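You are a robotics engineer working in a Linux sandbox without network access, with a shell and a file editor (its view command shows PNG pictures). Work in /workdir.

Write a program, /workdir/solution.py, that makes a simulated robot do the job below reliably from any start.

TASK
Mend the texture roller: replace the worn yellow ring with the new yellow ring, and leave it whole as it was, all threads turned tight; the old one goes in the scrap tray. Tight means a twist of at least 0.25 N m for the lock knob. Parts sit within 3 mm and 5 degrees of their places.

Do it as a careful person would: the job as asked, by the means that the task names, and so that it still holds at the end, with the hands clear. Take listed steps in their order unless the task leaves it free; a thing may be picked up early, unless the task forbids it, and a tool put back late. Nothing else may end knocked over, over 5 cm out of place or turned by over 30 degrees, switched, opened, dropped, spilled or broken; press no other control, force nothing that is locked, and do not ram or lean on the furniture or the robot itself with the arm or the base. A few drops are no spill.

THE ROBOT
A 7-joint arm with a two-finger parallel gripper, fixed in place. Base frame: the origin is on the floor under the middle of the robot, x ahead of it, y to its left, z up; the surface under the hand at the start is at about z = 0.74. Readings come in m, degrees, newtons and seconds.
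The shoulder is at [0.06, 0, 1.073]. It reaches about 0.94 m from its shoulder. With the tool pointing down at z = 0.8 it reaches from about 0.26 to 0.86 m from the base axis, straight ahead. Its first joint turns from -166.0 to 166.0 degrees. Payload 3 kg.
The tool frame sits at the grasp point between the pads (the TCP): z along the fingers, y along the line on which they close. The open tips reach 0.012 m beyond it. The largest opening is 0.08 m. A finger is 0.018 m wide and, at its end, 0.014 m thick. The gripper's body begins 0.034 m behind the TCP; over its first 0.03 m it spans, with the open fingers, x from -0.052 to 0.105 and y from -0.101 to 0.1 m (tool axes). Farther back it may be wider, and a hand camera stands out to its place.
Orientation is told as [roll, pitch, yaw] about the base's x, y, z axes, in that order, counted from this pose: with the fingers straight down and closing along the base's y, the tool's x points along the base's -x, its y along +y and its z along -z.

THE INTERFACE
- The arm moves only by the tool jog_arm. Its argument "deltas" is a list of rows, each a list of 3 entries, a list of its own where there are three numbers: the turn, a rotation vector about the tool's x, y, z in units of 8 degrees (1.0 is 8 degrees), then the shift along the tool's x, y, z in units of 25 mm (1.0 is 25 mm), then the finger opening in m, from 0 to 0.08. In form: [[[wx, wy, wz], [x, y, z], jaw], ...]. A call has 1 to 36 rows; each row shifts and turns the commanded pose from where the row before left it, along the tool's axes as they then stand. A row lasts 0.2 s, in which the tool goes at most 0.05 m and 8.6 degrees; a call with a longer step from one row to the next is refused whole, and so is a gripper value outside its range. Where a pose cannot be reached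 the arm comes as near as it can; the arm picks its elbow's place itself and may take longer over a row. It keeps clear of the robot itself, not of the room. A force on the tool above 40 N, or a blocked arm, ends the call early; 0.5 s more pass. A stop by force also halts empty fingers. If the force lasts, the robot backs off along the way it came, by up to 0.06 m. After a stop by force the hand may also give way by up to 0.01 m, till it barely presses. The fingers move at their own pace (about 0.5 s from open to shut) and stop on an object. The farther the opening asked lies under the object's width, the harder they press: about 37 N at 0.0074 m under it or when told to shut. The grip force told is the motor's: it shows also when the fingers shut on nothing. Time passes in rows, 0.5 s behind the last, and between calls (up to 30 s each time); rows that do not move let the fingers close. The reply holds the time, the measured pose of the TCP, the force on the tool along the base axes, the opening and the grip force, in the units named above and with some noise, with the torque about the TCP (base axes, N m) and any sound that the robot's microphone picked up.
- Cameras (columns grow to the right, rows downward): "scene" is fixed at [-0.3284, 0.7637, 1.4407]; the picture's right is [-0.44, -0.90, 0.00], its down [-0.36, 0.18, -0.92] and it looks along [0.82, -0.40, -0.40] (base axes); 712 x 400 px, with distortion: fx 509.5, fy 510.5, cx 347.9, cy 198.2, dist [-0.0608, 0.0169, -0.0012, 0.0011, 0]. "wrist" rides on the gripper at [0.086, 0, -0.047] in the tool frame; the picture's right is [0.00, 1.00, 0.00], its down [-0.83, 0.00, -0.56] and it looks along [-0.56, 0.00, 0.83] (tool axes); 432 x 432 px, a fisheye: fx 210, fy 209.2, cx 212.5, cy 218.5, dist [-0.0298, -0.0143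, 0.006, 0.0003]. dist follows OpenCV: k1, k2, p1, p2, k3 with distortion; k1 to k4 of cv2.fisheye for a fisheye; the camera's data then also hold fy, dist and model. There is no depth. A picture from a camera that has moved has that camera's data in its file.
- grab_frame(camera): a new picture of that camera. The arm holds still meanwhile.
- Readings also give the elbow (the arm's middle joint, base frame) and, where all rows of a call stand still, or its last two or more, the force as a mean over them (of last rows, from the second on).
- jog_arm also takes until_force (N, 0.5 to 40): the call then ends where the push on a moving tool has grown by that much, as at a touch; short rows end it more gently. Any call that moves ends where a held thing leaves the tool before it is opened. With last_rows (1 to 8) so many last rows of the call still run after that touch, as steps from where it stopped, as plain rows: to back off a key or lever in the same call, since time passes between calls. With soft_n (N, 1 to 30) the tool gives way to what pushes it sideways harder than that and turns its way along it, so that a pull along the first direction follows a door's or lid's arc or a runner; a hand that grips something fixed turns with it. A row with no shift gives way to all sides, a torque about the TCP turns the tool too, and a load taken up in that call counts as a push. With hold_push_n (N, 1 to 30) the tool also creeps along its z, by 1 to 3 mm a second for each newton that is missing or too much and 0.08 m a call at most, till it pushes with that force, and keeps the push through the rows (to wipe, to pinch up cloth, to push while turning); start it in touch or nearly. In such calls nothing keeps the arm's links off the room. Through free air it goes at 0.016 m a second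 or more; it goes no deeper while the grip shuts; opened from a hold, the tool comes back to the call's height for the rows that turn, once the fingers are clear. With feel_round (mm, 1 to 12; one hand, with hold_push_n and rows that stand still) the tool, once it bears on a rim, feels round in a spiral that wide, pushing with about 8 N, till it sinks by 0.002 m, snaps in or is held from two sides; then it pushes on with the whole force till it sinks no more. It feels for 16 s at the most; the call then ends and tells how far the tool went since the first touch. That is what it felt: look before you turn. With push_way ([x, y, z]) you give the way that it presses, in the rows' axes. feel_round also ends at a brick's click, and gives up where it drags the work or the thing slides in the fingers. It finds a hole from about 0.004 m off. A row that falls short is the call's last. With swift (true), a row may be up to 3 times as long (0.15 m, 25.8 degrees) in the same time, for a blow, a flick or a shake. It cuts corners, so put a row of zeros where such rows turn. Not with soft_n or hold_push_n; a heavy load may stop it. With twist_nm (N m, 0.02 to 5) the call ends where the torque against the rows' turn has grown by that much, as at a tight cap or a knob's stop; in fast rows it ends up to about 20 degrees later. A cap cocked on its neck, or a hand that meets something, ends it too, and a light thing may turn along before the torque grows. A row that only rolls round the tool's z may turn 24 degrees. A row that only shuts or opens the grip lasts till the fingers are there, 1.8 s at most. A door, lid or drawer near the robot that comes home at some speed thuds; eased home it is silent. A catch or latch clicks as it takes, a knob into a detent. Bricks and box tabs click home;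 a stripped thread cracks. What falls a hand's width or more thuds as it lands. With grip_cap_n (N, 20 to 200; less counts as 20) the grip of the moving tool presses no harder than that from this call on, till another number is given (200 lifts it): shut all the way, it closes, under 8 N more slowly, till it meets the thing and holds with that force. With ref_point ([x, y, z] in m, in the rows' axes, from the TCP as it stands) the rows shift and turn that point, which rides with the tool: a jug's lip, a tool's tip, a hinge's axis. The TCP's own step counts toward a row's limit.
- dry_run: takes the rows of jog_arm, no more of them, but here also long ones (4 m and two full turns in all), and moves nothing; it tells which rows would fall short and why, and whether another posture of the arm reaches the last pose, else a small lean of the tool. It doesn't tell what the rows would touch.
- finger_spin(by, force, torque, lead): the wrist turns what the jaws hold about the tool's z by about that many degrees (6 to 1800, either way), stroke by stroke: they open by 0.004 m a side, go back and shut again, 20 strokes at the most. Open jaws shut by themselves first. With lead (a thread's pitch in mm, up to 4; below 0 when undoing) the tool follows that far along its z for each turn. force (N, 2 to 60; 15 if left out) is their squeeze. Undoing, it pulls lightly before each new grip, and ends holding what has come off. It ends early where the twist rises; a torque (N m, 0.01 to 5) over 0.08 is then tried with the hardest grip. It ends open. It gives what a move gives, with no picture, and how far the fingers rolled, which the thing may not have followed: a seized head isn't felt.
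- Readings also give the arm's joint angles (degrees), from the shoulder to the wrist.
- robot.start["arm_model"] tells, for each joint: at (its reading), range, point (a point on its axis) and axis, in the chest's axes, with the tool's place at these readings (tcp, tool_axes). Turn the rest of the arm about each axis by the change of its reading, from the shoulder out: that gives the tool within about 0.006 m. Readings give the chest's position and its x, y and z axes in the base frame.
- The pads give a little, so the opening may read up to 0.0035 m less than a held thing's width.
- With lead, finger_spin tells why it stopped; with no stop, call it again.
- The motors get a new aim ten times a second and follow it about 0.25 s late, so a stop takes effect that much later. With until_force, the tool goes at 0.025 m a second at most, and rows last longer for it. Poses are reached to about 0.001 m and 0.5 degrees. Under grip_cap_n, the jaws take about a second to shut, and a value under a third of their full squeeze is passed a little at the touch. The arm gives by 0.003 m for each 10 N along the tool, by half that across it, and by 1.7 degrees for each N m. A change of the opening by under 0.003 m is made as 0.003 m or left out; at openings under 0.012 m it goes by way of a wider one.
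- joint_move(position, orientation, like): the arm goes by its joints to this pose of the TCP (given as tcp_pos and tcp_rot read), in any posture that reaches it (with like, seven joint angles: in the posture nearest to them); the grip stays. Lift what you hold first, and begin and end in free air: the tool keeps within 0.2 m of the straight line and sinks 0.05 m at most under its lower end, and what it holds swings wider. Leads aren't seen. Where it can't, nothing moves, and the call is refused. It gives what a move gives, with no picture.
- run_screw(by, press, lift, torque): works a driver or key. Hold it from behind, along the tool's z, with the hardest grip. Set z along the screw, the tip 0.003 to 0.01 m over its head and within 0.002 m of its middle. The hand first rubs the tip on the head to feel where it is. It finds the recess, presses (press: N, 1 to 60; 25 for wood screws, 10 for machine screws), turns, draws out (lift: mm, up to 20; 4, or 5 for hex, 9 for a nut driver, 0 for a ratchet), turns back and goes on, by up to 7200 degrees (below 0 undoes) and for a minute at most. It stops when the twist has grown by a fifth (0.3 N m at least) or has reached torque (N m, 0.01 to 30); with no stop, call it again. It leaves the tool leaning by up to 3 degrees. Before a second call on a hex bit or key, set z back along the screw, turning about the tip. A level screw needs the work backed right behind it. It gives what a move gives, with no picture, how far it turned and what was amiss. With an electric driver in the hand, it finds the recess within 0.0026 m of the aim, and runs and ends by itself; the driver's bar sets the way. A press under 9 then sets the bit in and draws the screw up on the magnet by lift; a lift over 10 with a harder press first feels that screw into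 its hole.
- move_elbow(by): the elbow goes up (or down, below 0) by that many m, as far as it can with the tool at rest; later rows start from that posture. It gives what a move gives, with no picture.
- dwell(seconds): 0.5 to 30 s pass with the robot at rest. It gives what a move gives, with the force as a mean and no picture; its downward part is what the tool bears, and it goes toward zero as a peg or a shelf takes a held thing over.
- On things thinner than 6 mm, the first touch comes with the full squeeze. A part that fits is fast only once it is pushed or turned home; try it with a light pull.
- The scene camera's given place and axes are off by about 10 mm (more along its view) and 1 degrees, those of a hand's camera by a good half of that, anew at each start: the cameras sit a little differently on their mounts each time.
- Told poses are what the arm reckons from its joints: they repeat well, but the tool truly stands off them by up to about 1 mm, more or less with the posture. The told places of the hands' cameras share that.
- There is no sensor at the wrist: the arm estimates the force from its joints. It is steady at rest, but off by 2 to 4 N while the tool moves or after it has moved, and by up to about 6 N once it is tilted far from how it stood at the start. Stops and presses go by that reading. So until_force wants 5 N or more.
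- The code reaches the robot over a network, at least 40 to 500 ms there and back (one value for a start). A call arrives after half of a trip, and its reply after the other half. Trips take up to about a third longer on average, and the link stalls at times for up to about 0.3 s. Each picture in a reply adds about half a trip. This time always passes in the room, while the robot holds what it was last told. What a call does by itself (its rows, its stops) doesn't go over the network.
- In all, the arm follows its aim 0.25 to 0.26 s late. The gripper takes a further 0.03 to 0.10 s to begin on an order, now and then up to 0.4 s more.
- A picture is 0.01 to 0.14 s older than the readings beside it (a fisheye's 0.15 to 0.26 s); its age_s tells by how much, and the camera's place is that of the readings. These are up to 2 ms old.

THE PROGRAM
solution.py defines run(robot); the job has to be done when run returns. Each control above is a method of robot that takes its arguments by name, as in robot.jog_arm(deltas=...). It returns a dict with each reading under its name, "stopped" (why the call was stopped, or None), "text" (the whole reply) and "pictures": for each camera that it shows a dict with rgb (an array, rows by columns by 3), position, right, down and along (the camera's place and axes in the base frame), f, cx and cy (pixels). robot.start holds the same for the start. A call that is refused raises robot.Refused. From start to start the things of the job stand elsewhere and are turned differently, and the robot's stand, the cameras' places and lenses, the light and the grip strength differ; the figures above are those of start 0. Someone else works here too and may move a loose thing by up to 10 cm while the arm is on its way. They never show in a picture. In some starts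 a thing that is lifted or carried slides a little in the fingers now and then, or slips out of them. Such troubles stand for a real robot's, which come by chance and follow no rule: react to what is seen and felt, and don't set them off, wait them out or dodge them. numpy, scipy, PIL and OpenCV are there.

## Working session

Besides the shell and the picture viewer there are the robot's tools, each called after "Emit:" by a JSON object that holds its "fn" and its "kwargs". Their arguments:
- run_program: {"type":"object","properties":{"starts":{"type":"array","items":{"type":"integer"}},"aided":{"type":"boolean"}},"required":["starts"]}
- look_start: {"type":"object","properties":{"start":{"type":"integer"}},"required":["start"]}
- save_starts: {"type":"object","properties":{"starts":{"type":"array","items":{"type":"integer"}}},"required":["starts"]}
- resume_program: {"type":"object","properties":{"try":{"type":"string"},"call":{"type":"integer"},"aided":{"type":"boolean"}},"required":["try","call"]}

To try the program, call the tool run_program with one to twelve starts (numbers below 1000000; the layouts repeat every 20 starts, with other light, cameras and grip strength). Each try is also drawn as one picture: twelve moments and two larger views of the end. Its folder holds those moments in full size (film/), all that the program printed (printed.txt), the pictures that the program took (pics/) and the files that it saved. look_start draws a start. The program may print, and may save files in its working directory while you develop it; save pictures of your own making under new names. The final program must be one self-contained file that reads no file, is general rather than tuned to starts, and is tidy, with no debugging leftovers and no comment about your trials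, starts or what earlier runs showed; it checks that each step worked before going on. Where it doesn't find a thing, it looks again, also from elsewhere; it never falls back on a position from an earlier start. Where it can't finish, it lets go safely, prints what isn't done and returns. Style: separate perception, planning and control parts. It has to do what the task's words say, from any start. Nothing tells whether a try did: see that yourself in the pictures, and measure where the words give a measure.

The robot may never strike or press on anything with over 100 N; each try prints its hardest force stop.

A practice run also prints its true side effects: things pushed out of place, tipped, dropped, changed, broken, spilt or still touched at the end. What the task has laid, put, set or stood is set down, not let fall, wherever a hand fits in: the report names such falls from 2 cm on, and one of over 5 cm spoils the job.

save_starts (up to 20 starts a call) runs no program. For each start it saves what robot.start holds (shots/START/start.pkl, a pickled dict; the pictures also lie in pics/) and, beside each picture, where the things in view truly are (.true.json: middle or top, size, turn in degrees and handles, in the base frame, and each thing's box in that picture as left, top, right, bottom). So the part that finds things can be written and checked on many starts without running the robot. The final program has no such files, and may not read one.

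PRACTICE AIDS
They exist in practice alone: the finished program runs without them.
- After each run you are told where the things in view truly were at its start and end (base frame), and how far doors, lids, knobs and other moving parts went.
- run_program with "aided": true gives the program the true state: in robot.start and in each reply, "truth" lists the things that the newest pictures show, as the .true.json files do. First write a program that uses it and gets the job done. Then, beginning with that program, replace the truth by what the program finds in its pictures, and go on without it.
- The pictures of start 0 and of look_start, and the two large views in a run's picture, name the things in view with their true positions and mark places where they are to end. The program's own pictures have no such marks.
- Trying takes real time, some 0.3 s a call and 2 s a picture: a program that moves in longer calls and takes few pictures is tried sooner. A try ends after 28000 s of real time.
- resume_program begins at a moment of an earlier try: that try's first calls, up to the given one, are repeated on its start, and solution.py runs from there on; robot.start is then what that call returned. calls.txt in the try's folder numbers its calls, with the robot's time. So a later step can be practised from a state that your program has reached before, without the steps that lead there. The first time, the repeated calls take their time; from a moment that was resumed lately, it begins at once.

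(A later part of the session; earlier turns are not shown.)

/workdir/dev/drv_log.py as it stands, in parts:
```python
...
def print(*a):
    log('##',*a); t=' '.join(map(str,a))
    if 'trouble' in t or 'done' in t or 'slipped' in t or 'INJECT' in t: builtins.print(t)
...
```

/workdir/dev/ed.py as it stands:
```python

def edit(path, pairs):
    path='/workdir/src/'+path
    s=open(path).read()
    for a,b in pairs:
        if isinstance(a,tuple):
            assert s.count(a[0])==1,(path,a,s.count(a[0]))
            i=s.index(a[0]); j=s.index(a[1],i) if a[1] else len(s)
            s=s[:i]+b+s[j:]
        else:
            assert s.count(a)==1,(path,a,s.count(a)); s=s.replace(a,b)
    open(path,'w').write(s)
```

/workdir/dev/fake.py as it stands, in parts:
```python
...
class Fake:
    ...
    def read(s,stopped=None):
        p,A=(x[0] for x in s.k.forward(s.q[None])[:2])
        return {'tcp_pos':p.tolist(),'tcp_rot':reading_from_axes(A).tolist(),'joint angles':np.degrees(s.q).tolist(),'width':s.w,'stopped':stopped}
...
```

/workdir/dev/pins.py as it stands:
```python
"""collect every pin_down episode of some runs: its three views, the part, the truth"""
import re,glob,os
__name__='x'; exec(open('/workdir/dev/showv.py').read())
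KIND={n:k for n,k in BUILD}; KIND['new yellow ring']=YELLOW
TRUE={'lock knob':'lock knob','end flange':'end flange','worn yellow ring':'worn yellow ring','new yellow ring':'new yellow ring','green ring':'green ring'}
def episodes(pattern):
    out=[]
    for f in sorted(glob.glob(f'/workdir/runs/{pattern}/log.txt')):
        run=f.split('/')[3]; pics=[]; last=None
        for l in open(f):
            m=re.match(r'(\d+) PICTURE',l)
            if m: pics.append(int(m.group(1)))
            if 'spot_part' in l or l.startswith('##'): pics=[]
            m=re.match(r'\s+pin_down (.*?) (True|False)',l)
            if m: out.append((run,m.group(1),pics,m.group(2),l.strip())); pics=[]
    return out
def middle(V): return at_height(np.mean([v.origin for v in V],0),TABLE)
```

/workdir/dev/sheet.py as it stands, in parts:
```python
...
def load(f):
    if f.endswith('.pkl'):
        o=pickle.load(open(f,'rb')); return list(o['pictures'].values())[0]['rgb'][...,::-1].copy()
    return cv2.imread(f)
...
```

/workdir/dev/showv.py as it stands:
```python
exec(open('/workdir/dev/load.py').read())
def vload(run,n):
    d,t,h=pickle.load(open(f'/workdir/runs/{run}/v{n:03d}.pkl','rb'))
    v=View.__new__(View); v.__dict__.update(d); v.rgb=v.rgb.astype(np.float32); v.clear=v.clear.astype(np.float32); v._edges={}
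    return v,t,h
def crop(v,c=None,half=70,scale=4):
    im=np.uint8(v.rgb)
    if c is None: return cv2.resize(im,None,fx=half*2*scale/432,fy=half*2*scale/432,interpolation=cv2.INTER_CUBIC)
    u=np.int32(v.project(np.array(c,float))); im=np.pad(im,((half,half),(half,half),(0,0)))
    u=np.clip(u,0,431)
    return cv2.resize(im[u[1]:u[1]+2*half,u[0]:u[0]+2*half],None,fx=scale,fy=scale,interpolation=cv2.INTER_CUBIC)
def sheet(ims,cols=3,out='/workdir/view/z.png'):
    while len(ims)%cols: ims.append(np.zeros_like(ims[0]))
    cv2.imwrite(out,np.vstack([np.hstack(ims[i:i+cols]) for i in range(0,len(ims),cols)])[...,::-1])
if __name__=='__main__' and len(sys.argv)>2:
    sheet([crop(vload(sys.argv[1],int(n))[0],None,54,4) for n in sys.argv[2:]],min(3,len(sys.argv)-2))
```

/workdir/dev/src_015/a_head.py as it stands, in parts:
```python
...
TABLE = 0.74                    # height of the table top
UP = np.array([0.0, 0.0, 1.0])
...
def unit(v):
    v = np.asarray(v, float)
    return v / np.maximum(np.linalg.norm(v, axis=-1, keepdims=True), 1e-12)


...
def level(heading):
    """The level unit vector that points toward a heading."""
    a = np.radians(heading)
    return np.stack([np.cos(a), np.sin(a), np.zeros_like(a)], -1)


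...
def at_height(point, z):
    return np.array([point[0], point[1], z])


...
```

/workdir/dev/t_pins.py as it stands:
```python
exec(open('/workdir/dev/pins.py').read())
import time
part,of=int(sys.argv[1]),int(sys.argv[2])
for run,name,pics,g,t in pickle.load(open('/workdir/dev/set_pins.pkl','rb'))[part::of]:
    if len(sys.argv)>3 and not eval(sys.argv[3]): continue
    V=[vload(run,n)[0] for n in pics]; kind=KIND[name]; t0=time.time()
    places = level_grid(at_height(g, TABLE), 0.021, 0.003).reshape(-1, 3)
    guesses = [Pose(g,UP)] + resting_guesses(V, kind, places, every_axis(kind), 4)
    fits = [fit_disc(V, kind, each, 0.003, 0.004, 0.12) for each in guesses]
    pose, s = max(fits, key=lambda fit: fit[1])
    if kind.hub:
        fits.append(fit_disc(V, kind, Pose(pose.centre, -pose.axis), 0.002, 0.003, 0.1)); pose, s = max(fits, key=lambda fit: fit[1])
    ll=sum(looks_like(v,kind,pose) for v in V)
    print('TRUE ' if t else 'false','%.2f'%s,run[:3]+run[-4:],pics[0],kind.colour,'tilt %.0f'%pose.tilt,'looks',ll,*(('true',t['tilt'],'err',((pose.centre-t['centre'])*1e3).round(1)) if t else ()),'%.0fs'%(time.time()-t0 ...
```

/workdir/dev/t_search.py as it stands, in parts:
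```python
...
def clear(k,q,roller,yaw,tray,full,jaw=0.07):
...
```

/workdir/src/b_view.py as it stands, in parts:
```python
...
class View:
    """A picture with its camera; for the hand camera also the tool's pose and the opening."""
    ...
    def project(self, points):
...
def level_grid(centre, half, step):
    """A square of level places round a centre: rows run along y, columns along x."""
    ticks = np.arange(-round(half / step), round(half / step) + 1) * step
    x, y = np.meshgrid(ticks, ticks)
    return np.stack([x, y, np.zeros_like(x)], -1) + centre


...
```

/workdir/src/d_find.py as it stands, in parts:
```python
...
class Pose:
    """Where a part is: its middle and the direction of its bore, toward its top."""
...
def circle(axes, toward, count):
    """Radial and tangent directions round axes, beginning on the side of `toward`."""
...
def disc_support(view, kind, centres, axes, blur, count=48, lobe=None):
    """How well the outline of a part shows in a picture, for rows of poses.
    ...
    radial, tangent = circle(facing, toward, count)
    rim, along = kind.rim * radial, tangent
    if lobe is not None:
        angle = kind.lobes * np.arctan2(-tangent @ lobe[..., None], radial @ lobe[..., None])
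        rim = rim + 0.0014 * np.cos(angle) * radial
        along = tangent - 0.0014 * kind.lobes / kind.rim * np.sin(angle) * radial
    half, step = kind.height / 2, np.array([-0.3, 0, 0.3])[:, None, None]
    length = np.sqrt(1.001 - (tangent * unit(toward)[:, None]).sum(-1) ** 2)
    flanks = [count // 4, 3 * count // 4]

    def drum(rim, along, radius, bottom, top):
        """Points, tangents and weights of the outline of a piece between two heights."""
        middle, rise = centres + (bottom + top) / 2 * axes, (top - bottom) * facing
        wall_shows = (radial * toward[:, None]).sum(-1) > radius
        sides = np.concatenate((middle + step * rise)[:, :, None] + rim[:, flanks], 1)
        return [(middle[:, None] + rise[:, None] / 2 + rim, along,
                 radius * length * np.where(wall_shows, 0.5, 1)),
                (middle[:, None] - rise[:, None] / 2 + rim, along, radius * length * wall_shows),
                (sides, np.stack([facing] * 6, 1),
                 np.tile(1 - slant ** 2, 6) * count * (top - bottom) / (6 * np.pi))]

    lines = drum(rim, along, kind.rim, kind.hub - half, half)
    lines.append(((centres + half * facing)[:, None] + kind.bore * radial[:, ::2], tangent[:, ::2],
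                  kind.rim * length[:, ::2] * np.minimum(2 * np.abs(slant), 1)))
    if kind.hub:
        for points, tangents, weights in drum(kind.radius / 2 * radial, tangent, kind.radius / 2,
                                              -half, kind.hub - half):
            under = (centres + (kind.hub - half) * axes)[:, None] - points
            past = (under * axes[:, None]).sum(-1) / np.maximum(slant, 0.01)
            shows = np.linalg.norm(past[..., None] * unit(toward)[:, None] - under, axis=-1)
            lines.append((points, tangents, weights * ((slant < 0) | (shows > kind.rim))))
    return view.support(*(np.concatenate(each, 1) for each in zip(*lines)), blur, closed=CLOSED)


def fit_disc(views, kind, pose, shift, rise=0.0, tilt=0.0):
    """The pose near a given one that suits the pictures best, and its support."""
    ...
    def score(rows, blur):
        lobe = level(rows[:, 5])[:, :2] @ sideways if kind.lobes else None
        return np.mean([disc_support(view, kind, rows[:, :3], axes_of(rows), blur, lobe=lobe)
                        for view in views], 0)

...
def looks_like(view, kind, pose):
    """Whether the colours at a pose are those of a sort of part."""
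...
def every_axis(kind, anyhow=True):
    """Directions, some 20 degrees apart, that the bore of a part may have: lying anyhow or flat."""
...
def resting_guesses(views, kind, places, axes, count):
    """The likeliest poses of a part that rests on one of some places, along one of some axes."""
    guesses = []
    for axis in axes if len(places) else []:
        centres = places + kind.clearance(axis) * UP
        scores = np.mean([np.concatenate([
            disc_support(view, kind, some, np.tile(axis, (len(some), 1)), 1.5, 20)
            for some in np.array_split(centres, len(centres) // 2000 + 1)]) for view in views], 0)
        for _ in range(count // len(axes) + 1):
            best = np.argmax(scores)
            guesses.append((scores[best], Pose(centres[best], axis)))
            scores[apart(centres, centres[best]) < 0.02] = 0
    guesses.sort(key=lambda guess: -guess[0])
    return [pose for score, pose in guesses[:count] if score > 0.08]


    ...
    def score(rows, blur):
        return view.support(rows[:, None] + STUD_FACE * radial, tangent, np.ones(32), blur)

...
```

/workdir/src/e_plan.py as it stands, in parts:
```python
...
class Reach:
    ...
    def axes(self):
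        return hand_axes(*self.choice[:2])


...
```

```bash
cd /workdir && export OMP_NUM_THREADS=1 OPENBLAS_NUM_THREADS=1; pkill -f t_pins; python3 dev/t_pins.py 0 2 "t and (t['tilt']>0 or name=='lock knob') or run[:3]=='015'" > /tmp/q0.txt 2>&1 & cd /workdir; timeout 570 python3 dev/t_pins.py 1 2 "t and (t['tilt']>0 or name=='lock knob') or run[:3]=='015'" > /tmp/q1.txt 2>&1; wait; cat /tmp/[pq][01].txt | sed 's/ [0-9]*s$//' | sort -u > /tmp/all.txt; grep TRUE /tmp/all.txt | head -24 | cut -c1-100;  grep TRUE /tmp/all.txt | grep "true 90"; grep -c false /tmp/all.txt; grep false /tmp/all.txt | tail -12
```

```text
TRUE  0.10 014t112 68 black tilt 26 looks 1 true 0 err [ 265.6  -96.4 -141. ]
TRUE  0.17 016t219 325 black tilt 33 looks 3 true 90 err [-4.6  1.7 -9. ]
TRUE  0.29 014t112 200 yellow tilt 1 looks 3 true 0 err [-1.8  0.   0.6]
TRUE  0.30 015t101 192 yellow tilt 1 looks 3 true 0 err [0.7 0.2 0.1]
TRUE  0.31 016t217 326 black tilt 92 looks 3 true 90 err [0.3 1.  0.7]
TRUE  0.32 016t206 405 black tilt 90 looks 3 true 90 err [ 0.7 -0.3  1.1]
TRUE  0.33 016t206 79 metal tilt 4 looks 3 true 0 err [-0.1  0.6  0.6]
TRUE  0.34 015t101 137 yellow tilt 5 looks 3 true 0 err [ 0.3 -0.1  0.9]
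TRUE  0.34 016t211 94 black tilt 91 looks 3 true 90 err [-0.9 -0.2  0.2]
TRUE  0.40 015t119 96 green tilt 1 looks 3 true 0 err [ 0.2  0.9 -0.3]
TRUE  0.42 016t217 44 black tilt 158 looks 3 true 159 err [-0.1  0.5 -0.2]
TRUE  0.45 016t203 39 black tilt 179 looks 3 true 180 err [-0.5  0.7  0.3]
TRUE  0.46 016t206 39 black tilt 1 looks 3 true 0 err [0.7 0.  1. ]
TRUE  0.46 016t217 77 black tilt 179 looks 3 true 180 err [ 0.4 -1.   0.3]
TRUE  0.47 016t206 342 black tilt 180 looks 3 true 180 err [-0.4  0.2  0.6]
TRUE  0.49 016t208 214 yellow tilt 90 looks 3 true 90 err [0.7 0.2 0.9]
TRUE  0.50 016t211 39 black tilt 180 looks 3 true 180 err [-1.5 -0.9 -0.5]
TRUE  0.50 016t212 250 yellow tilt 90 looks 3 true 90 err [-0.4 -1.4 -0.3]
TRUE  0.50 016t212 42 black tilt 47 looks 3 true 47 err [-0.9 -1.5 -0.3]
TRUE  0.51 016t212 100 metal tilt 3 looks 3 true 180 err [-0.3 -1.2  0.5]
TRUE  0.54 016t201 42 black tilt 0 looks 3 true 0 err [-0.3  1.1  0.4]
TRUE  0.56 016t202 198 yellow tilt 90 looks 3 true 90 err [ 0.3 -0.3  0.5]
TRUE  0.57 015t110 96 green tilt 3 looks 3 true 0 err [-1.1 -0.1  0.9]
TRUE  0.58 016t201 158 yellow tilt 1 looks 3 true 0 err [-0.4  1.2  0.5]
TRUE  0.17 016t219 325 black tilt 33 looks 3 true 90 err [-4.6  1.7 -9. ]
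TRUE  0.31 016t217 326 black tilt 92 looks 3 true 90 err [0.3 1.  0.7]
TRUE  0.32 016t206 405 black tilt 90 looks 3 true 90 err [ 0.7 -0.3  1.1]
TRUE  0.34 016t211 94 black tilt 91 looks 3 true 90 err [-0.9 -0.2  0.2]
TRUE  0.49 016t208 214 yellow tilt 90 looks 3 true 90 err [0.7 0.2 0.9]
TRUE  0.50 016t212 250 yellow tilt 90 looks 3 true 90 err [-0.4 -1.4 -0.3]
TRUE  0.56 016t202 198 yellow tilt 90 looks 3 true 90 err [ 0.3 -0.3  0.5]
61
false 0.19 016t207 176 black tilt 107 looks 0
false 0.25 014t119 101 metal tilt 84 looks 2
false 0.27 014t119 58 metal tilt 90 looks 0
false 0.27 016t211 158 black tilt 133 looks 0
false 0.29 016t206 429 black tilt 89 looks 3
false 0.30 014t119 110 metal tilt 89 looks 2
false 0.30 016t207 257 black tilt 122 looks 0
false 0.31 014t119 76 metal tilt 84 looks 0
false 0.48 014t112 92 black tilt 7 looks 3
false 0.55 014t106 58 metal tilt 6 looks 3
false 0.63 015t101 157 yellow tilt 2 looks 0
false 0.65 015t101 270 yellow tilt 1 looks 0
```

```bash
cd /workdir && cat > /tmp/m.py <<'EOF'
exec(open('/workdir/dev/pins.py').read())
P=pickle.load(open('/workdir/dev/set_pins.pkl','rb')); ims=[]; OUT=[]
want=[('016','217',326),('016','206',405),('016','211',94),('016','219',325),('016','206',429),('014','119',110),('014','119',101),('015','101',192)]
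_s=View.support; LAST={}
def sup(self,p,t,w,b,closed=False):
    LAST[id(self)]=(p,t,w); return _s(self,p,t,w,b,closed)
View.support=sup
for a,b,n in want:
    run,name,pics,g,t=next(p for p in P if p[0]==f'{a}_start{b}' and p[2][0]==n); kind=KIND[name]
    V=[vload(run,k)[0] for k in pics]
    if t and t['tilt']==90: G=[Pose(np.array(t['centre']),level(np.float64(t['yaw']+k*90))) for k in range(4)]; G=[max(G,key=lambda g:sum(disc_support(v,kind,g.centre[None],g.axis[None],1.0) for v in V))]
    else: G=[Pose(g,UP)]+resting_guesses(V,kind,level_grid(at_height(g,TABLE),0.021,0.003).reshape(-1,3),every_axis(kind),2)
    pose,s=max((fit_disc(V,kind,e,0.002,0.002,0.1) for e in G),key=lambda f:f[1]); 
    if not kind.lobes: [disc_support(v,kind,pose.centre[None],pose.axis[None],0.5) for v in V]
    else:
        side=circle(pose.axis[None],np.ones((1,3)),4)[0][0,:2]; L=level(np.arange(0,52,2.))[:,:2]@side
        k=np.argmax(sum(disc_support(v,kind,np.tile(pose.centre,(26,1)),np.tile(pose.axis,(26,1)),0.5,lobe=L) for v in V)); [disc_support(v,kind,pose.centre[None],pose.axis[None],0.5,lobe=L[k:k+1]) for v in V]
    rows=[]
    for v in V:
        p,tt,w=LAST[id(v)]; m=_s(v,p,tt,w,0.5)[0]; c=_s(v,p,tt,w,0.5,True)[0]; rows.append('%.2f/%.2f'%(m,2*c-m))
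        im=crop(v,pose.centre,32,4); u0=np.int32(v.project(pose.centre))
        for u,ww in zip(v.project(p[0]),w[0]):
            if ww>0.002: cv2.circle(im,tuple(np.int32((u-u0+32.5)*4)),1,(255,0,0) if ww>0.011 else (0,255,0),-1)
        ims.append(im)
    print(a,b,n,'%.2f'%s,'tilt %.0f'%pose.tilt,rows,t and ((pose.centre-t['centre'])*1e3).round(1))
sheet(ims,6)
EOF
python3 /tmp/m.py
```

```text
016 217 326 0.31 tilt 92 ['0.30/0.30', '0.32/0.30', '0.31/0.31'] [0.4 1.  0.9]
016 206 405 0.32 tilt 90 ['0.39/0.36', '0.32/0.28', '0.30/0.27'] [ 0.7 -0.3  1. ]
016 211 94 0.34 tilt 91 ['0.22/0.20', '0.41/0.40', '0.42/0.40'] [-0.9 -0.2  0.2]
016 219 325 0.26 tilt 91 ['0.32/0.30', '0.26/0.20', '0.28/0.19'] [-0.4  0.   0.7]
016 206 429 0.29 tilt 89 ['0.39/0.32', '0.26/0.23', '0.32/0.24'] None
014 119 110 0.29 tilt 87 ['0.24/0.10', '0.45/0.38', '0.38/0.22'] None
014 119 101 0.23 tilt 86 ['0.50/-0.09', '0.34/-0.01', '0.43/0.23'] None
015 101 192 0.30 tilt 1 ['0.34/0.31', '0.32/0.20', '0.35/0.29'] [0.8 0.2 0.1]
```

View /workdir/view/z.png

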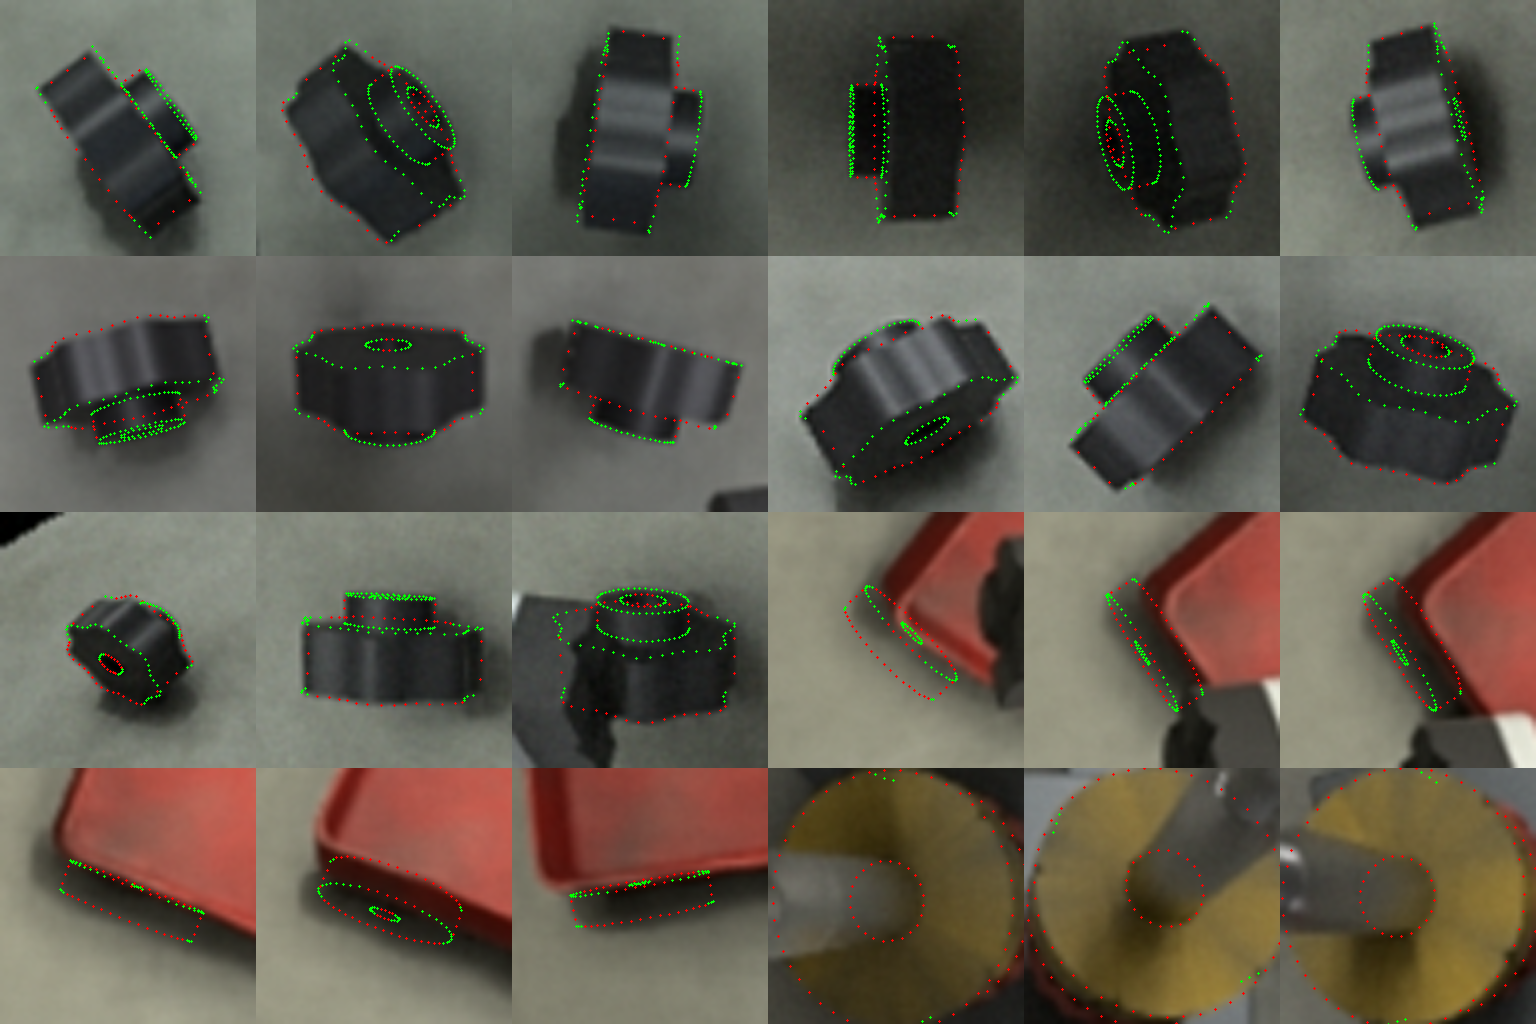

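```bash
cd /workdir && cat > /tmp/e.py <<'EOF'
exec(open('/workdir/dev/ed.py').read())
edit('d_find.py',[
("radius * length * np.where(wall_shows, 0.5, 1)),","radius * length * np.where(wall_shows, inner, 1)),"),
("    flanks = [count // 4, 3 * count // 4]\n","    flanks, inner = [count // 4, 3 * count // 4], 0.6 * np.abs(slant)\n"),
("kind.rim * length[:, ::2] * np.minimum(2 * np.abs(slant), 1)))","kind.rim * length[:, ::2] * slant ** 2))"),
("""            past = (under * axes[:, None]).sum(-1) / np.maximum(slant, 0.01)
            shows = np.linalg.norm(past[..., None] * unit(toward)[:, None] - under, axis=-1)
            lines.append((points, tangents, weights * ((slant < 0) | (shows > kind.rim))))
""","""            past = (under * axes[:, None]).sum(-1) / np.where(np.abs(slant) < 0.01, 0.01, slant)
            out = np.linalg.norm(past[..., None] * unit(toward)[:, None] - under, axis=-1) > kind.rim
            lines.append((points, tangents, weights * np.where(out, 1, 1.5 * inner * (slant < 0))))
"""),
("""    guesses = []
    for axis in axes if len(places) else []:
""","""    if not len(places):
        return []
    guesses, blur = [], 1.5 if views[0].origin[2] > places[0, 2] + 0.26 else 2.5
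    for axis in axes:
"""),
("np.tile(axis, (len(some), 1)), 1.5, 20)","np.tile(axis, (len(some), 1)), blur, 20)"),
])
EOF
python3 /tmp/e.py; sed -i 's/^sheet(ims,6)//' /tmp/m.py; python3 /tmp/m.py; cp /tmp/m.py dev/t_edge.py
```

```text
016 217 326 0.34 tilt 92 ['0.32/0.31', '0.39/0.38', '0.32/0.32'] [0.4 1.  0.6]
016 206 405 0.34 tilt 90 ['0.39/0.34', '0.38/0.35', '0.31/0.27'] [ 0.8 -0.3  1. ]
016 211 94 0.36 tilt 91 ['0.26/0.24', '0.48/0.41', '0.38/0.37'] [-1.  -0.2 -0.1]
016 219 325 0.28 tilt 88 ['0.30/0.26', '0.25/0.18', '0.36/0.30'] [-0.6  0.5  0.4]
016 206 429 0.35 tilt 88 ['0.40/0.30', '0.31/0.29', '0.42/0.34'] None
014 119 110 0.31 tilt 76 ['0.22/0.10', '0.52/0.46', '0.30/0.26'] None
014 119 101 0.25 tilt 84 ['0.55/-0.10', '0.39/-0.01', '0.50/0.20'] None
015 101 192 0.31 tilt 1 ['0.35/0.32', '0.33/0.22', '0.35/0.29'] [0.7 0.2 0.1]
```

```bash
cd /workdir && cat > dev/t_crisp.py <<'EOF'
exec(open('/workdir/dev/pins.py').read())
P=pickle.load(open('/workdir/dev/set_pins.pkl','rb')); part=int(sys.argv[1])
acc={(r,p[0]) for r,n,p,ok,l in episodes('01[4-9]*') if ok=='True' and p}
_climb=climb; EXTRA=[]
def climb(score,g,s,**k):
    b,v=_climb(score,g,s,**k); EXTRA.append((v,float(score(b[None],3.0)[0]))); return b,v
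for run,name,pics,g,t in [p for p in P if p[4] or (p[0],p[2][0]) in acc or p[0]=='014_start119'][part::2]:
    kind=KIND[name]; V=[vload(run,k)[0] for k in pics]; c=np.array(t['centre']) if t else g
    G=([Pose(c,UP if t['tilt']<90 else -UP)] if t and t['tilt'] in(0,180) else [Pose(c,UP)]*(not t)+resting_guesses(V,kind,level_grid(at_height(c,TABLE),0.006 if t else 0.021,0.003).reshape(-1,3),every_axis(kind),2))
    EXTRA.clear(); pose,s=max((fit_disc(V,kind,e,0.002,0.002,0.1) for e in G),key=lambda f:f[1]); wide=max(EXTRA)[1]
    print('TRUE ' if t else 'false','crisp %.2f'%(s-wide),'s %.2f'%s,run[:3]+run[-4:],pics[0],kind.colour,'tilt %.0f'%pose.tilt,'looks',sum(looks_like(v,kind,pose) for v in V),t['tilt'] if t else '',flush=True)
EOF
export OMP_NUM_THREADS=1 OPENBLAS_NUM_THREADS=1; python3 dev/t_crisp.py 0 > /tmp/c0.txt 2>&1 & timeout 570 python3 dev/t_crisp.py 1 > /tmp/c1.txt 2>&1; wait; sort /tmp/c[01].txt > /tmp/all.txt; grep -c TRUE /tmp/all.txt; grep TRUE /tmp/all.txt | head -14; grep false /tmp/all.txt
```

```text
48
TRUE  crisp 0.09 s 0.20 016t219 325 black tilt 41 looks 3 90
TRUE  crisp 0.16 s 0.25 016t217 326 black tilt 88 looks 3 90
TRUE  crisp 0.17 s 0.31 015t101 192 yellow tilt 1 looks 3 0
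TRUE  crisp 0.18 s 0.34 016t206 79 metal tilt 3 looks 3 0
TRUE  crisp 0.19 s 0.29 014t112 200 yellow tilt 1 looks 3 0
TRUE  crisp 0.19 s 0.31 016t216 126 pale tilt 1 looks 3 0
TRUE  crisp 0.20 s 0.34 016t212 191 yellow tilt 1 looks 3 0
TRUE  crisp 0.21 s 0.35 015t101 137 yellow tilt 5 looks 3 0
TRUE  crisp 0.21 s 0.42 015t119 96 green tilt 1 looks 3 0
TRUE  crisp 0.22 s 0.34 016t206 405 black tilt 90 looks 3 90
TRUE  crisp 0.25 s 0.36 016t211 94 black tilt 91 looks 3 90
TRUE  crisp 0.28 s 0.55 016t212 250 yellow tilt 90 looks 3 90
TRUE  crisp 0.29 s 0.43 016t217 44 black tilt 158 looks 3 159
TRUE  crisp 0.29 s 0.57 015t110 96 green tilt 3 looks 3 0
false crisp 0.01 s 0.02 016t206 527 black tilt 41 looks 0 
false crisp 0.01 s 0.03 016t206 654 black tilt 66 looks 1 
false crisp 0.01 s 0.05 016t206 484 black tilt 48 looks 0 
false crisp 0.02 s 0.04 016t207 272 black tilt 53 looks 0 
false crisp 0.10 s 0.15 016t203 137 black tilt 4 looks 3 
false crisp 0.10 s 0.19 014t119 58 metal tilt 84 looks 0 
false crisp 0.11 s 0.16 014t119 67 metal tilt 85 looks 3 
false crisp 0.16 s 0.31 014t119 110 metal tilt 76 looks 3 
false crisp 0.18 s 0.25 014t119 101 metal tilt 84 looks 2 
false crisp 0.19 s 0.32 014t119 76 metal tilt 84 looks 0 
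false crisp 0.35 s 0.47 014t112 92 black tilt 10 looks 3 
false crisp 0.38 s 0.55 014t106 58 metal tilt 5 looks 3 
```

```bash
cd /workdir && wc -l src/*.py && cat src/a_head.py src/b_view.py
```

```text
  186 src/a_head.py
  163 src/b_view.py
  108 src/c_calib.py
  423 src/d_find.py
  277 src/e_plan.py
  146 src/f_choose.py
  130 src/g_arm.py
  504 src/h_job.py
 1937 total
"""Mend the texture roller: swap its worn yellow ring for the new one.

The knob is spun off, the parts over the worn ring are laid on the table, the worn ring goes
into the scrap tray, and the roller is built up again round the new ring and turned tight.

The file has three parts: perception (what the pictures show), planning (which postures and
ways are free) and control (the moves, each with its check). Units: m, degrees, N.
"""
from collections import Counter
from contextlib import suppress
from copy import copy
from dataclasses import dataclass
from functools import partial
from itertools import combinations, islice, product

import cv2
import numpy as np
from scipy.optimize import least_squares
from scipy.spatial.transform import Rotation

# ======================================================================================
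# The things of the job
# ======================================================================================

TABLE = 0.74                    # height of the table top
UP = np.array([0.0, 0.0, 1.0])


@dataclass(frozen=True)
class Kind:
    """A sort of part: a disc with a bore.

    A ribbed or lobed rim shows at its mean radius, `rim`. The lowest `hub` of the height is
    only half as wide as the rest; a part without a hub is the same both ways up.
    """
    colour: str
    radius: float
    rim: float
    bore: float
    height: float
    lobes: int = 0
    hub: float = 0.0

    def clearance(self, axis):
        """How high the middle stands over what the part rests on, its bore along an axis."""
        sine, cosine, half = np.hypot(axis[..., 0], axis[..., 1]), axis[..., 2], self.height / 2
        return np.max([self.radius * sine - half * cosine,
                       self.radius * sine + (half - self.hub) * cosine,
                       self.radius / 2 * sine + half * cosine], 0)

    def upward(self, axis):
        return axis if self.hub or axis[2] >= 0 else -axis


RED = Kind('red', 0.0275, 0.0269, 0.0083, 0.020)
GREEN = Kind('green', 0.0275, 0.0268, 0.0083, 0.020)
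YELLOW = Kind('yellow', 0.0275, 0.0265, 0.0083, 0.020)
WORN = Kind('yellow', 0.0275, 0.0271, 0.0083, 0.020)
SPACER = Kind('pale', 0.020, 0.020, 0.0083, 0.009)
FLANGE = Kind('metal', 0.024, 0.024, 0.0053, 0.010)
KNOB = Kind('black', 0.020, 0.0193, 0.0049, 0.020, lobes=7, hub=0.006)
HUES = ('red', 'green', 'yellow')

# The roller from the bottom up, as its card shows it; heights count from the table.
BUILD = (('lower red ring', RED), ('lowest spacer', SPACER), ('worn yellow ring', WORN),
         ('middle spacer', SPACER), ('green ring', GREEN), ('top spacer', SPACER),
         ('upper red ring', RED), ('end flange', FLANGE), ('lock knob', KNOB))
SEATS = 0.026 + np.cumsum([0] + [kind.height for _, kind in BUILD])
PLATE_HALF, LUGS_HALF, PLATE_HEIGHT = (0.0485, 0.0388), (0.07, 0.012), 0.013
SHAFT_RADIUS, SHAFT_TOP = 0.008, 0.132
STUD_FACE, STUD_TOP = 0.0044, 0.155
PITCH_MM = 1.5
TIGHT_NM = 0.25
TRAY_HALF, TRAY_HEIGHT, TRAY_FLOOR = 0.06, 0.034, 0.004
CARD_WIDTH, CARD_HEIGHT = 0.42, 0.297


class Trouble(Exception):
    """A step did not work."""


# ======================================================================================
# Geometry
# ======================================================================================

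def unit(v):
    v = np.asarray(v, float)
    return v / np.maximum(np.linalg.norm(v, axis=-1, keepdims=True), 1e-12)


def wrap(angle):
    return (np.asarray(angle) + 180) % 360 - 180


def level(heading):
    """The level unit vector that points toward a heading."""
    a = np.radians(heading)
    return np.stack([np.cos(a), np.sin(a), np.zeros_like(a)], -1)


def heading_of(v):
    return np.degrees(np.arctan2(v[..., 1], v[..., 0]))


def at_height(point, z):
    return np.array([point[0], point[1], z])


def apart(a, b):
    """Distance as seen from above."""
    return np.linalg.norm(np.asarray(a)[..., :2] - np.asarray(b)[..., :2], axis=-1)


def hand_axes(heading, lean):
    """Tool axes with the fingers down and leant toward a heading, the camera on top."""
    ahead, lean = level(heading), np.radians(lean)[..., None]
    x = np.cos(lean) * ahead + np.sin(lean) * UP
    z = np.sin(lean) * ahead - np.cos(lean) * UP
    return np.stack([x, np.cross(z, x), z], -1)


def hand_heading(axes):
    return heading_of(axes[..., 1]) + 90


def axes_from_reading(rpy):
    return Rotation.from_euler('xyz', rpy, degrees=True).as_matrix() * [-1, 1, -1]


def reading_from_axes(axes):
    return Rotation.from_matrix(axes * [-1, 1, -1]).as_euler('xyz', degrees=True)


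def turn_between(a, b):
    """Rotation vector (radians, base axes) that takes axes a to axes b."""
    return Rotation.from_matrix(b @ np.swapaxes(a, -1, -2)).as_rotvec()


def angle_of(turn):
    return np.degrees(np.linalg.norm(turn))


def straight_ways(poses, step, turn):
    """Poses along the straight ways through some poses, without the first."""
    way = []
    for (p, axes), (p_end, axes_end) in zip(poses, poses[1:]):
        spin = turn_between(axes, axes_end)
        count = np.ceil(max(np.linalg.norm(p_end - p) / step, angle_of(spin) / turn) - 1e-3)
        way += [(p + s * (p_end - p), Rotation.from_rotvec(s * spin).as_matrix() @ axes)
                for s in np.arange(1, count + 1) / max(count, 1)]
    return way or poses[-1:]


def first(things):
    return next(iter(things), None)


@dataclass
class Post:
    """An upright round obstacle that stands on the table."""
    centre: np.ndarray
    radius: float
    top: float

    def distance(self, points):
        return np.hypot(np.maximum(apart(points, self.centre) - self.radius, 0),
                        np.maximum(points[..., 2] - self.top, 0))


@dataclass
class Block:
    """A box-shaped obstacle."""
    centre: np.ndarray
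    axes: np.ndarray
    half: np.ndarray

    @classmethod
    def standing(cls, foot, heading, half, height):
        """A box that stands on a place, its first side along a heading."""
        axes = np.stack([level(heading), level(heading + 90), UP], 1)
        return cls(foot + height / 2 * UP, axes, np.array([*half, height / 2]))

    def distance(self, points):
        outside = np.abs((points - self.centre) @ self.axes) - self.half
        return np.linalg.norm(np.maximum(outside, 0), axis=-1)


# ======================================================================================
# Perception
# ======================================================================================

class View:
    """A picture with its camera; for the hand camera also the tool's pose and the opening."""

    def __init__(self, picture, on_tool=None, opening=None):
        self.replace_picture(picture['rgb'])
        self.told = (np.array(picture['position'], float), Rotation.from_matrix(
            np.stack([picture[k] for k in ('right', 'down', 'along')], 1)).as_matrix())
        self.focal = np.array([picture['f'], picture.get('fy', picture['f'])])
        self.middle = np.array([picture['cx'], picture['cy']])
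        self.dist = np.r_[picture.get('dist', []), np.zeros(5)][:5]
        self.fisheye = picture.get('model') == 'fisheye'
        self.origin, self.axes = self.told
        if on_tool is not None:
            axes = self.axes @ on_tool[1].T
            self.tool = (self.origin - axes @ on_tool[0], axes)
        self.opening = opening

    def replace_picture(self, rgb):
        self.rgb = np.ascontiguousarray(rgb, np.float32)
        self.clear = np.ones(self.rgb.shape[:2], np.float32)
        self._edges = {}

    def correct(self, mount):
        """Apply the error of the camera's mount: a shift and a turn in its own axes."""
        origin, axes = self.told
        self.origin = origin + axes @ mount[:3]
        self.axes = axes @ Rotation.from_rotvec(mount[3:]).as_matrix()

    def mask_hand(self):
        """Mark the pixels that show the hand itself or lie outside the lens's circle."""
        clear = np.zeros(self.rgb.shape[:2], np.uint8)
        cv2.circle(clear, tuple(int(c) for c in self.middle), int(1.02 * self.focal[0]), 1, -1)
        p, axes = self.tool
        blocks = [[(x, side * (self.opening / 2 + y), z) for x in (-.01, .01) for y, z in outline]
                  for side in (-1, 1)
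                  for outline in (((0, .009), (.012, .009), (.014, -.007), (0, -.007)),
                                  ((.008, -.007), (.015, -.007), (.029, -.03), (.018, -.034)))]
        blocks += [[(x, y + dy, z) for x, z in ((0.02, -0.033), (-0.02, -0.033), (0.03, -0.09))
                    for dy in (0, 0.021)] for y in np.arange(-0.105, 0.1, 0.021)]
        for block in blocks:
            corners = self.project(p + np.array(block) @ axes.T)
            cv2.fillConvexPoly(clear, cv2.convexHull(np.int32(np.round(corners))), 0)
        self.clear = cv2.erode(clear, np.ones((5, 5), np.uint8)).astype(np.float32)
        self._edges = {}

    def project(self, points):
        x, y, z = np.moveaxis((points - self.origin) @ self.axes, -1, 0)
        k = self.dist
        if self.fisheye:
            r = np.maximum(np.hypot(x, y), 1e-9)
            scale = self._bent(np.minimum(np.arctan2(r, z), 1.6)) / r
            u, v = x * scale, y * scale
        else:
            a, b = (np.clip(c / np.maximum(z, 1e-6), -2, 2) for c in (x, y))
            r2 = a * a + b * b
            scale = 1 + r2 * (k[0] + r2 * (k[1] + r2 * k[4]))
            u = a * scale + 2 * k[2] * a * b + k[3] * (r2 + 2 * a * a)
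            v = b * scale + k[2] * (r2 + 2 * b * b) + 2 * k[3] * a * b
        return np.stack([u, v], -1) * self.focal + self.middle

    def _bent(self, angle):
        k, a2 = self.dist, angle * angle
        return angle * (1 + a2 * (k[0] + a2 * (k[1] + a2 * (k[2] + a2 * k[3]))))

    def rays(self, pixels):
        """Unit directions, in base axes, in which pixels of the hand camera look."""
        flat = (pixels - self.middle) / self.focal
        bent = np.linalg.norm(flat, axis=-1, keepdims=True)
        angle = bent.copy()
        for _ in range(8):
            angle += bent - self._bent(angle)
        return np.concatenate([unit(flat) * np.sin(angle), np.cos(angle)], -1) @ self.axes.T

    def sample(self, points):
        """Colours at a 2-D array of places in the room, and whether each place is in sight."""
        where = self.project(points).astype(np.float32)
        return (cv2.remap(self.rgb, where, None, cv2.INTER_CUBIC),
                cv2.remap(self.clear, where, None, cv2.INTER_LINEAR) > 0.99)

    def edges(self, blur):
        """The picture's edges: their strength, 0 to 1, times cosine and sine of twice their angle."""
        if blur not in self._edges:
            smooth = cv2.GaussianBlur(self.rgb, (0, 0), 0.7)
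            gx, gy = (cv2.Scharr(smooth, -1, dx, 1 - dx) / 32 for dx in (1, 0))
            twice = np.stack([(gy * gy - gx * gx).sum(-1), -2 * (gx * gy).sum(-1)], -1)
            peak = cv2.dilate(np.linalg.norm(twice, axis=-1), np.ones((5, 5)))
            grain = 0.025 * cv2.blur(self.rgb.mean(-1), (9, 9)) + 1.5
            strength = twice * (self.clear / (peak + grain ** 2))[..., None]
            self._edges[blur] = np.dstack([cv2.GaussianBlur(strength, (0, 0), blur), self.clear])
        return self._edges[blur]

    def support(self, points, tangents, weights, blur, closed=False):
        """How much of each outline (a row of points) shows as edges, from 0 to about 0.8.

        For a closed outline, the direction in which it shows least counts half.
        """
        where = self.project(points)
        u, v = np.moveaxis(unit(self.project(points + 1e-4 * tangents) - where), -1, 0)
        found = cv2.remap(self.edges(blur), where.astype(np.float32), None, cv2.INTER_LINEAR)
        twice = np.stack([u * u - v * v, 2 * u * v, np.ones_like(u)], -1)
        along = (found[..., :2] * twice[..., :2]).sum(-1)
        sums = np.stack([along, found[..., 2], np.ones_like(u)], 1) @ (weights[..., None] * twice)
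        shown, seen, whole = np.moveaxis(sums @ (level(np.arange(0, 360, 45)) + UP).T, 1, 0)
        mean = sums[:, 0, 2] / np.maximum(sums[:, 1, 2], 0.7 * sums[:, 2, 2])
        return (mean + (shown / np.maximum(seen, 0.7 * whole)).min(1)) / 2 if closed else mean


def climb(score, guess, spread, blurs=(2.0, 2.0, 1.0, 1.0, 1.0, 0.5, 0.5, 0.5, 0.5, 0.5)):
    """The numbers near a guess for which score(rows, blur) is highest, and that score."""
    random = np.random.default_rng(1)
    best, spread = np.array(guess, float), np.array(spread, float)
    for blur in blurs:
        rows = best + spread * random.standard_normal((80 * np.count_nonzero(spread), len(best)))
        elite = rows[np.argsort(-score(rows, blur))[:len(rows) // 12]]
        best, spread = elite.mean(0), 0.35 * spread + 0.9 * elite.std(0)
    return best, float(score(best[None], 0.5)[0])


def level_grid(centre, half, step):
    """A square of level places round a centre: rows run along y, columns along x."""
    ticks = np.arange(-round(half / step), round(half / step) + 1) * step
    x, y = np.meshgrid(ticks, ticks)
    return np.stack([x, y, np.zeros_like(x)], -1) + centre


def likeness(rgb, colour):
    """How strongly colours show a hue, from 0 to 1, whatever their brightness."""
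    r, g, b = np.moveaxis(rgb, -1, 0)
    lead = {'red': r - 1.35 * np.maximum(g, b),
            'green': g - 1.15 * np.maximum(r, 0.9 * b),
            'yellow': np.minimum(r, 1.25 * g) - 1.3 * b - 2 * np.maximum(g - r, 0)
                      - 2 * np.maximum(r - 1.5 * g, 0)}[colour]
    return np.clip(3.5 * lead / (np.abs(rgb).max(-1) + 12), 0, 1)


def roller_match(view, places):
    """How well the roller's coloured rings would fit the picture at each place on the table."""
    toward = unit((view.origin - places) * [1, 1, 0])
    across = np.cross(toward, UP)
    shares = []
    for (_, kind), seat in zip(BUILD, SEATS):
        if kind.colour in HUES:
            share = 0
            for side, rise in ((-0.6, 0.5), (0.6, 0.5), (0, 0.25), (0, 0.75)):
                rgb, seen = view.sample(places + (seat + rise * kind.height) * UP + kind.radius * (
                    side * across + np.sqrt(1 - side * side) * toward))
                share = share + likeness(rgb, kind.colour) * seen / 4
            shares.append(share)
    return np.prod(np.array(shares) + 0.02, 0) ** (1 / len(shares))


def find_roller(view, centre, half, step):
    """The roller's foot within a square of the table, or None."""
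    places = level_grid(at_height(centre, TABLE), half, step)
    match = cv2.GaussianBlur(roller_match(view, places).astype(np.float32), (0, 0), 0.004 / step)
    best = np.unravel_index(np.argmax(match), match.shape)
    return places[best] if match[best] > 0.4 else None
```

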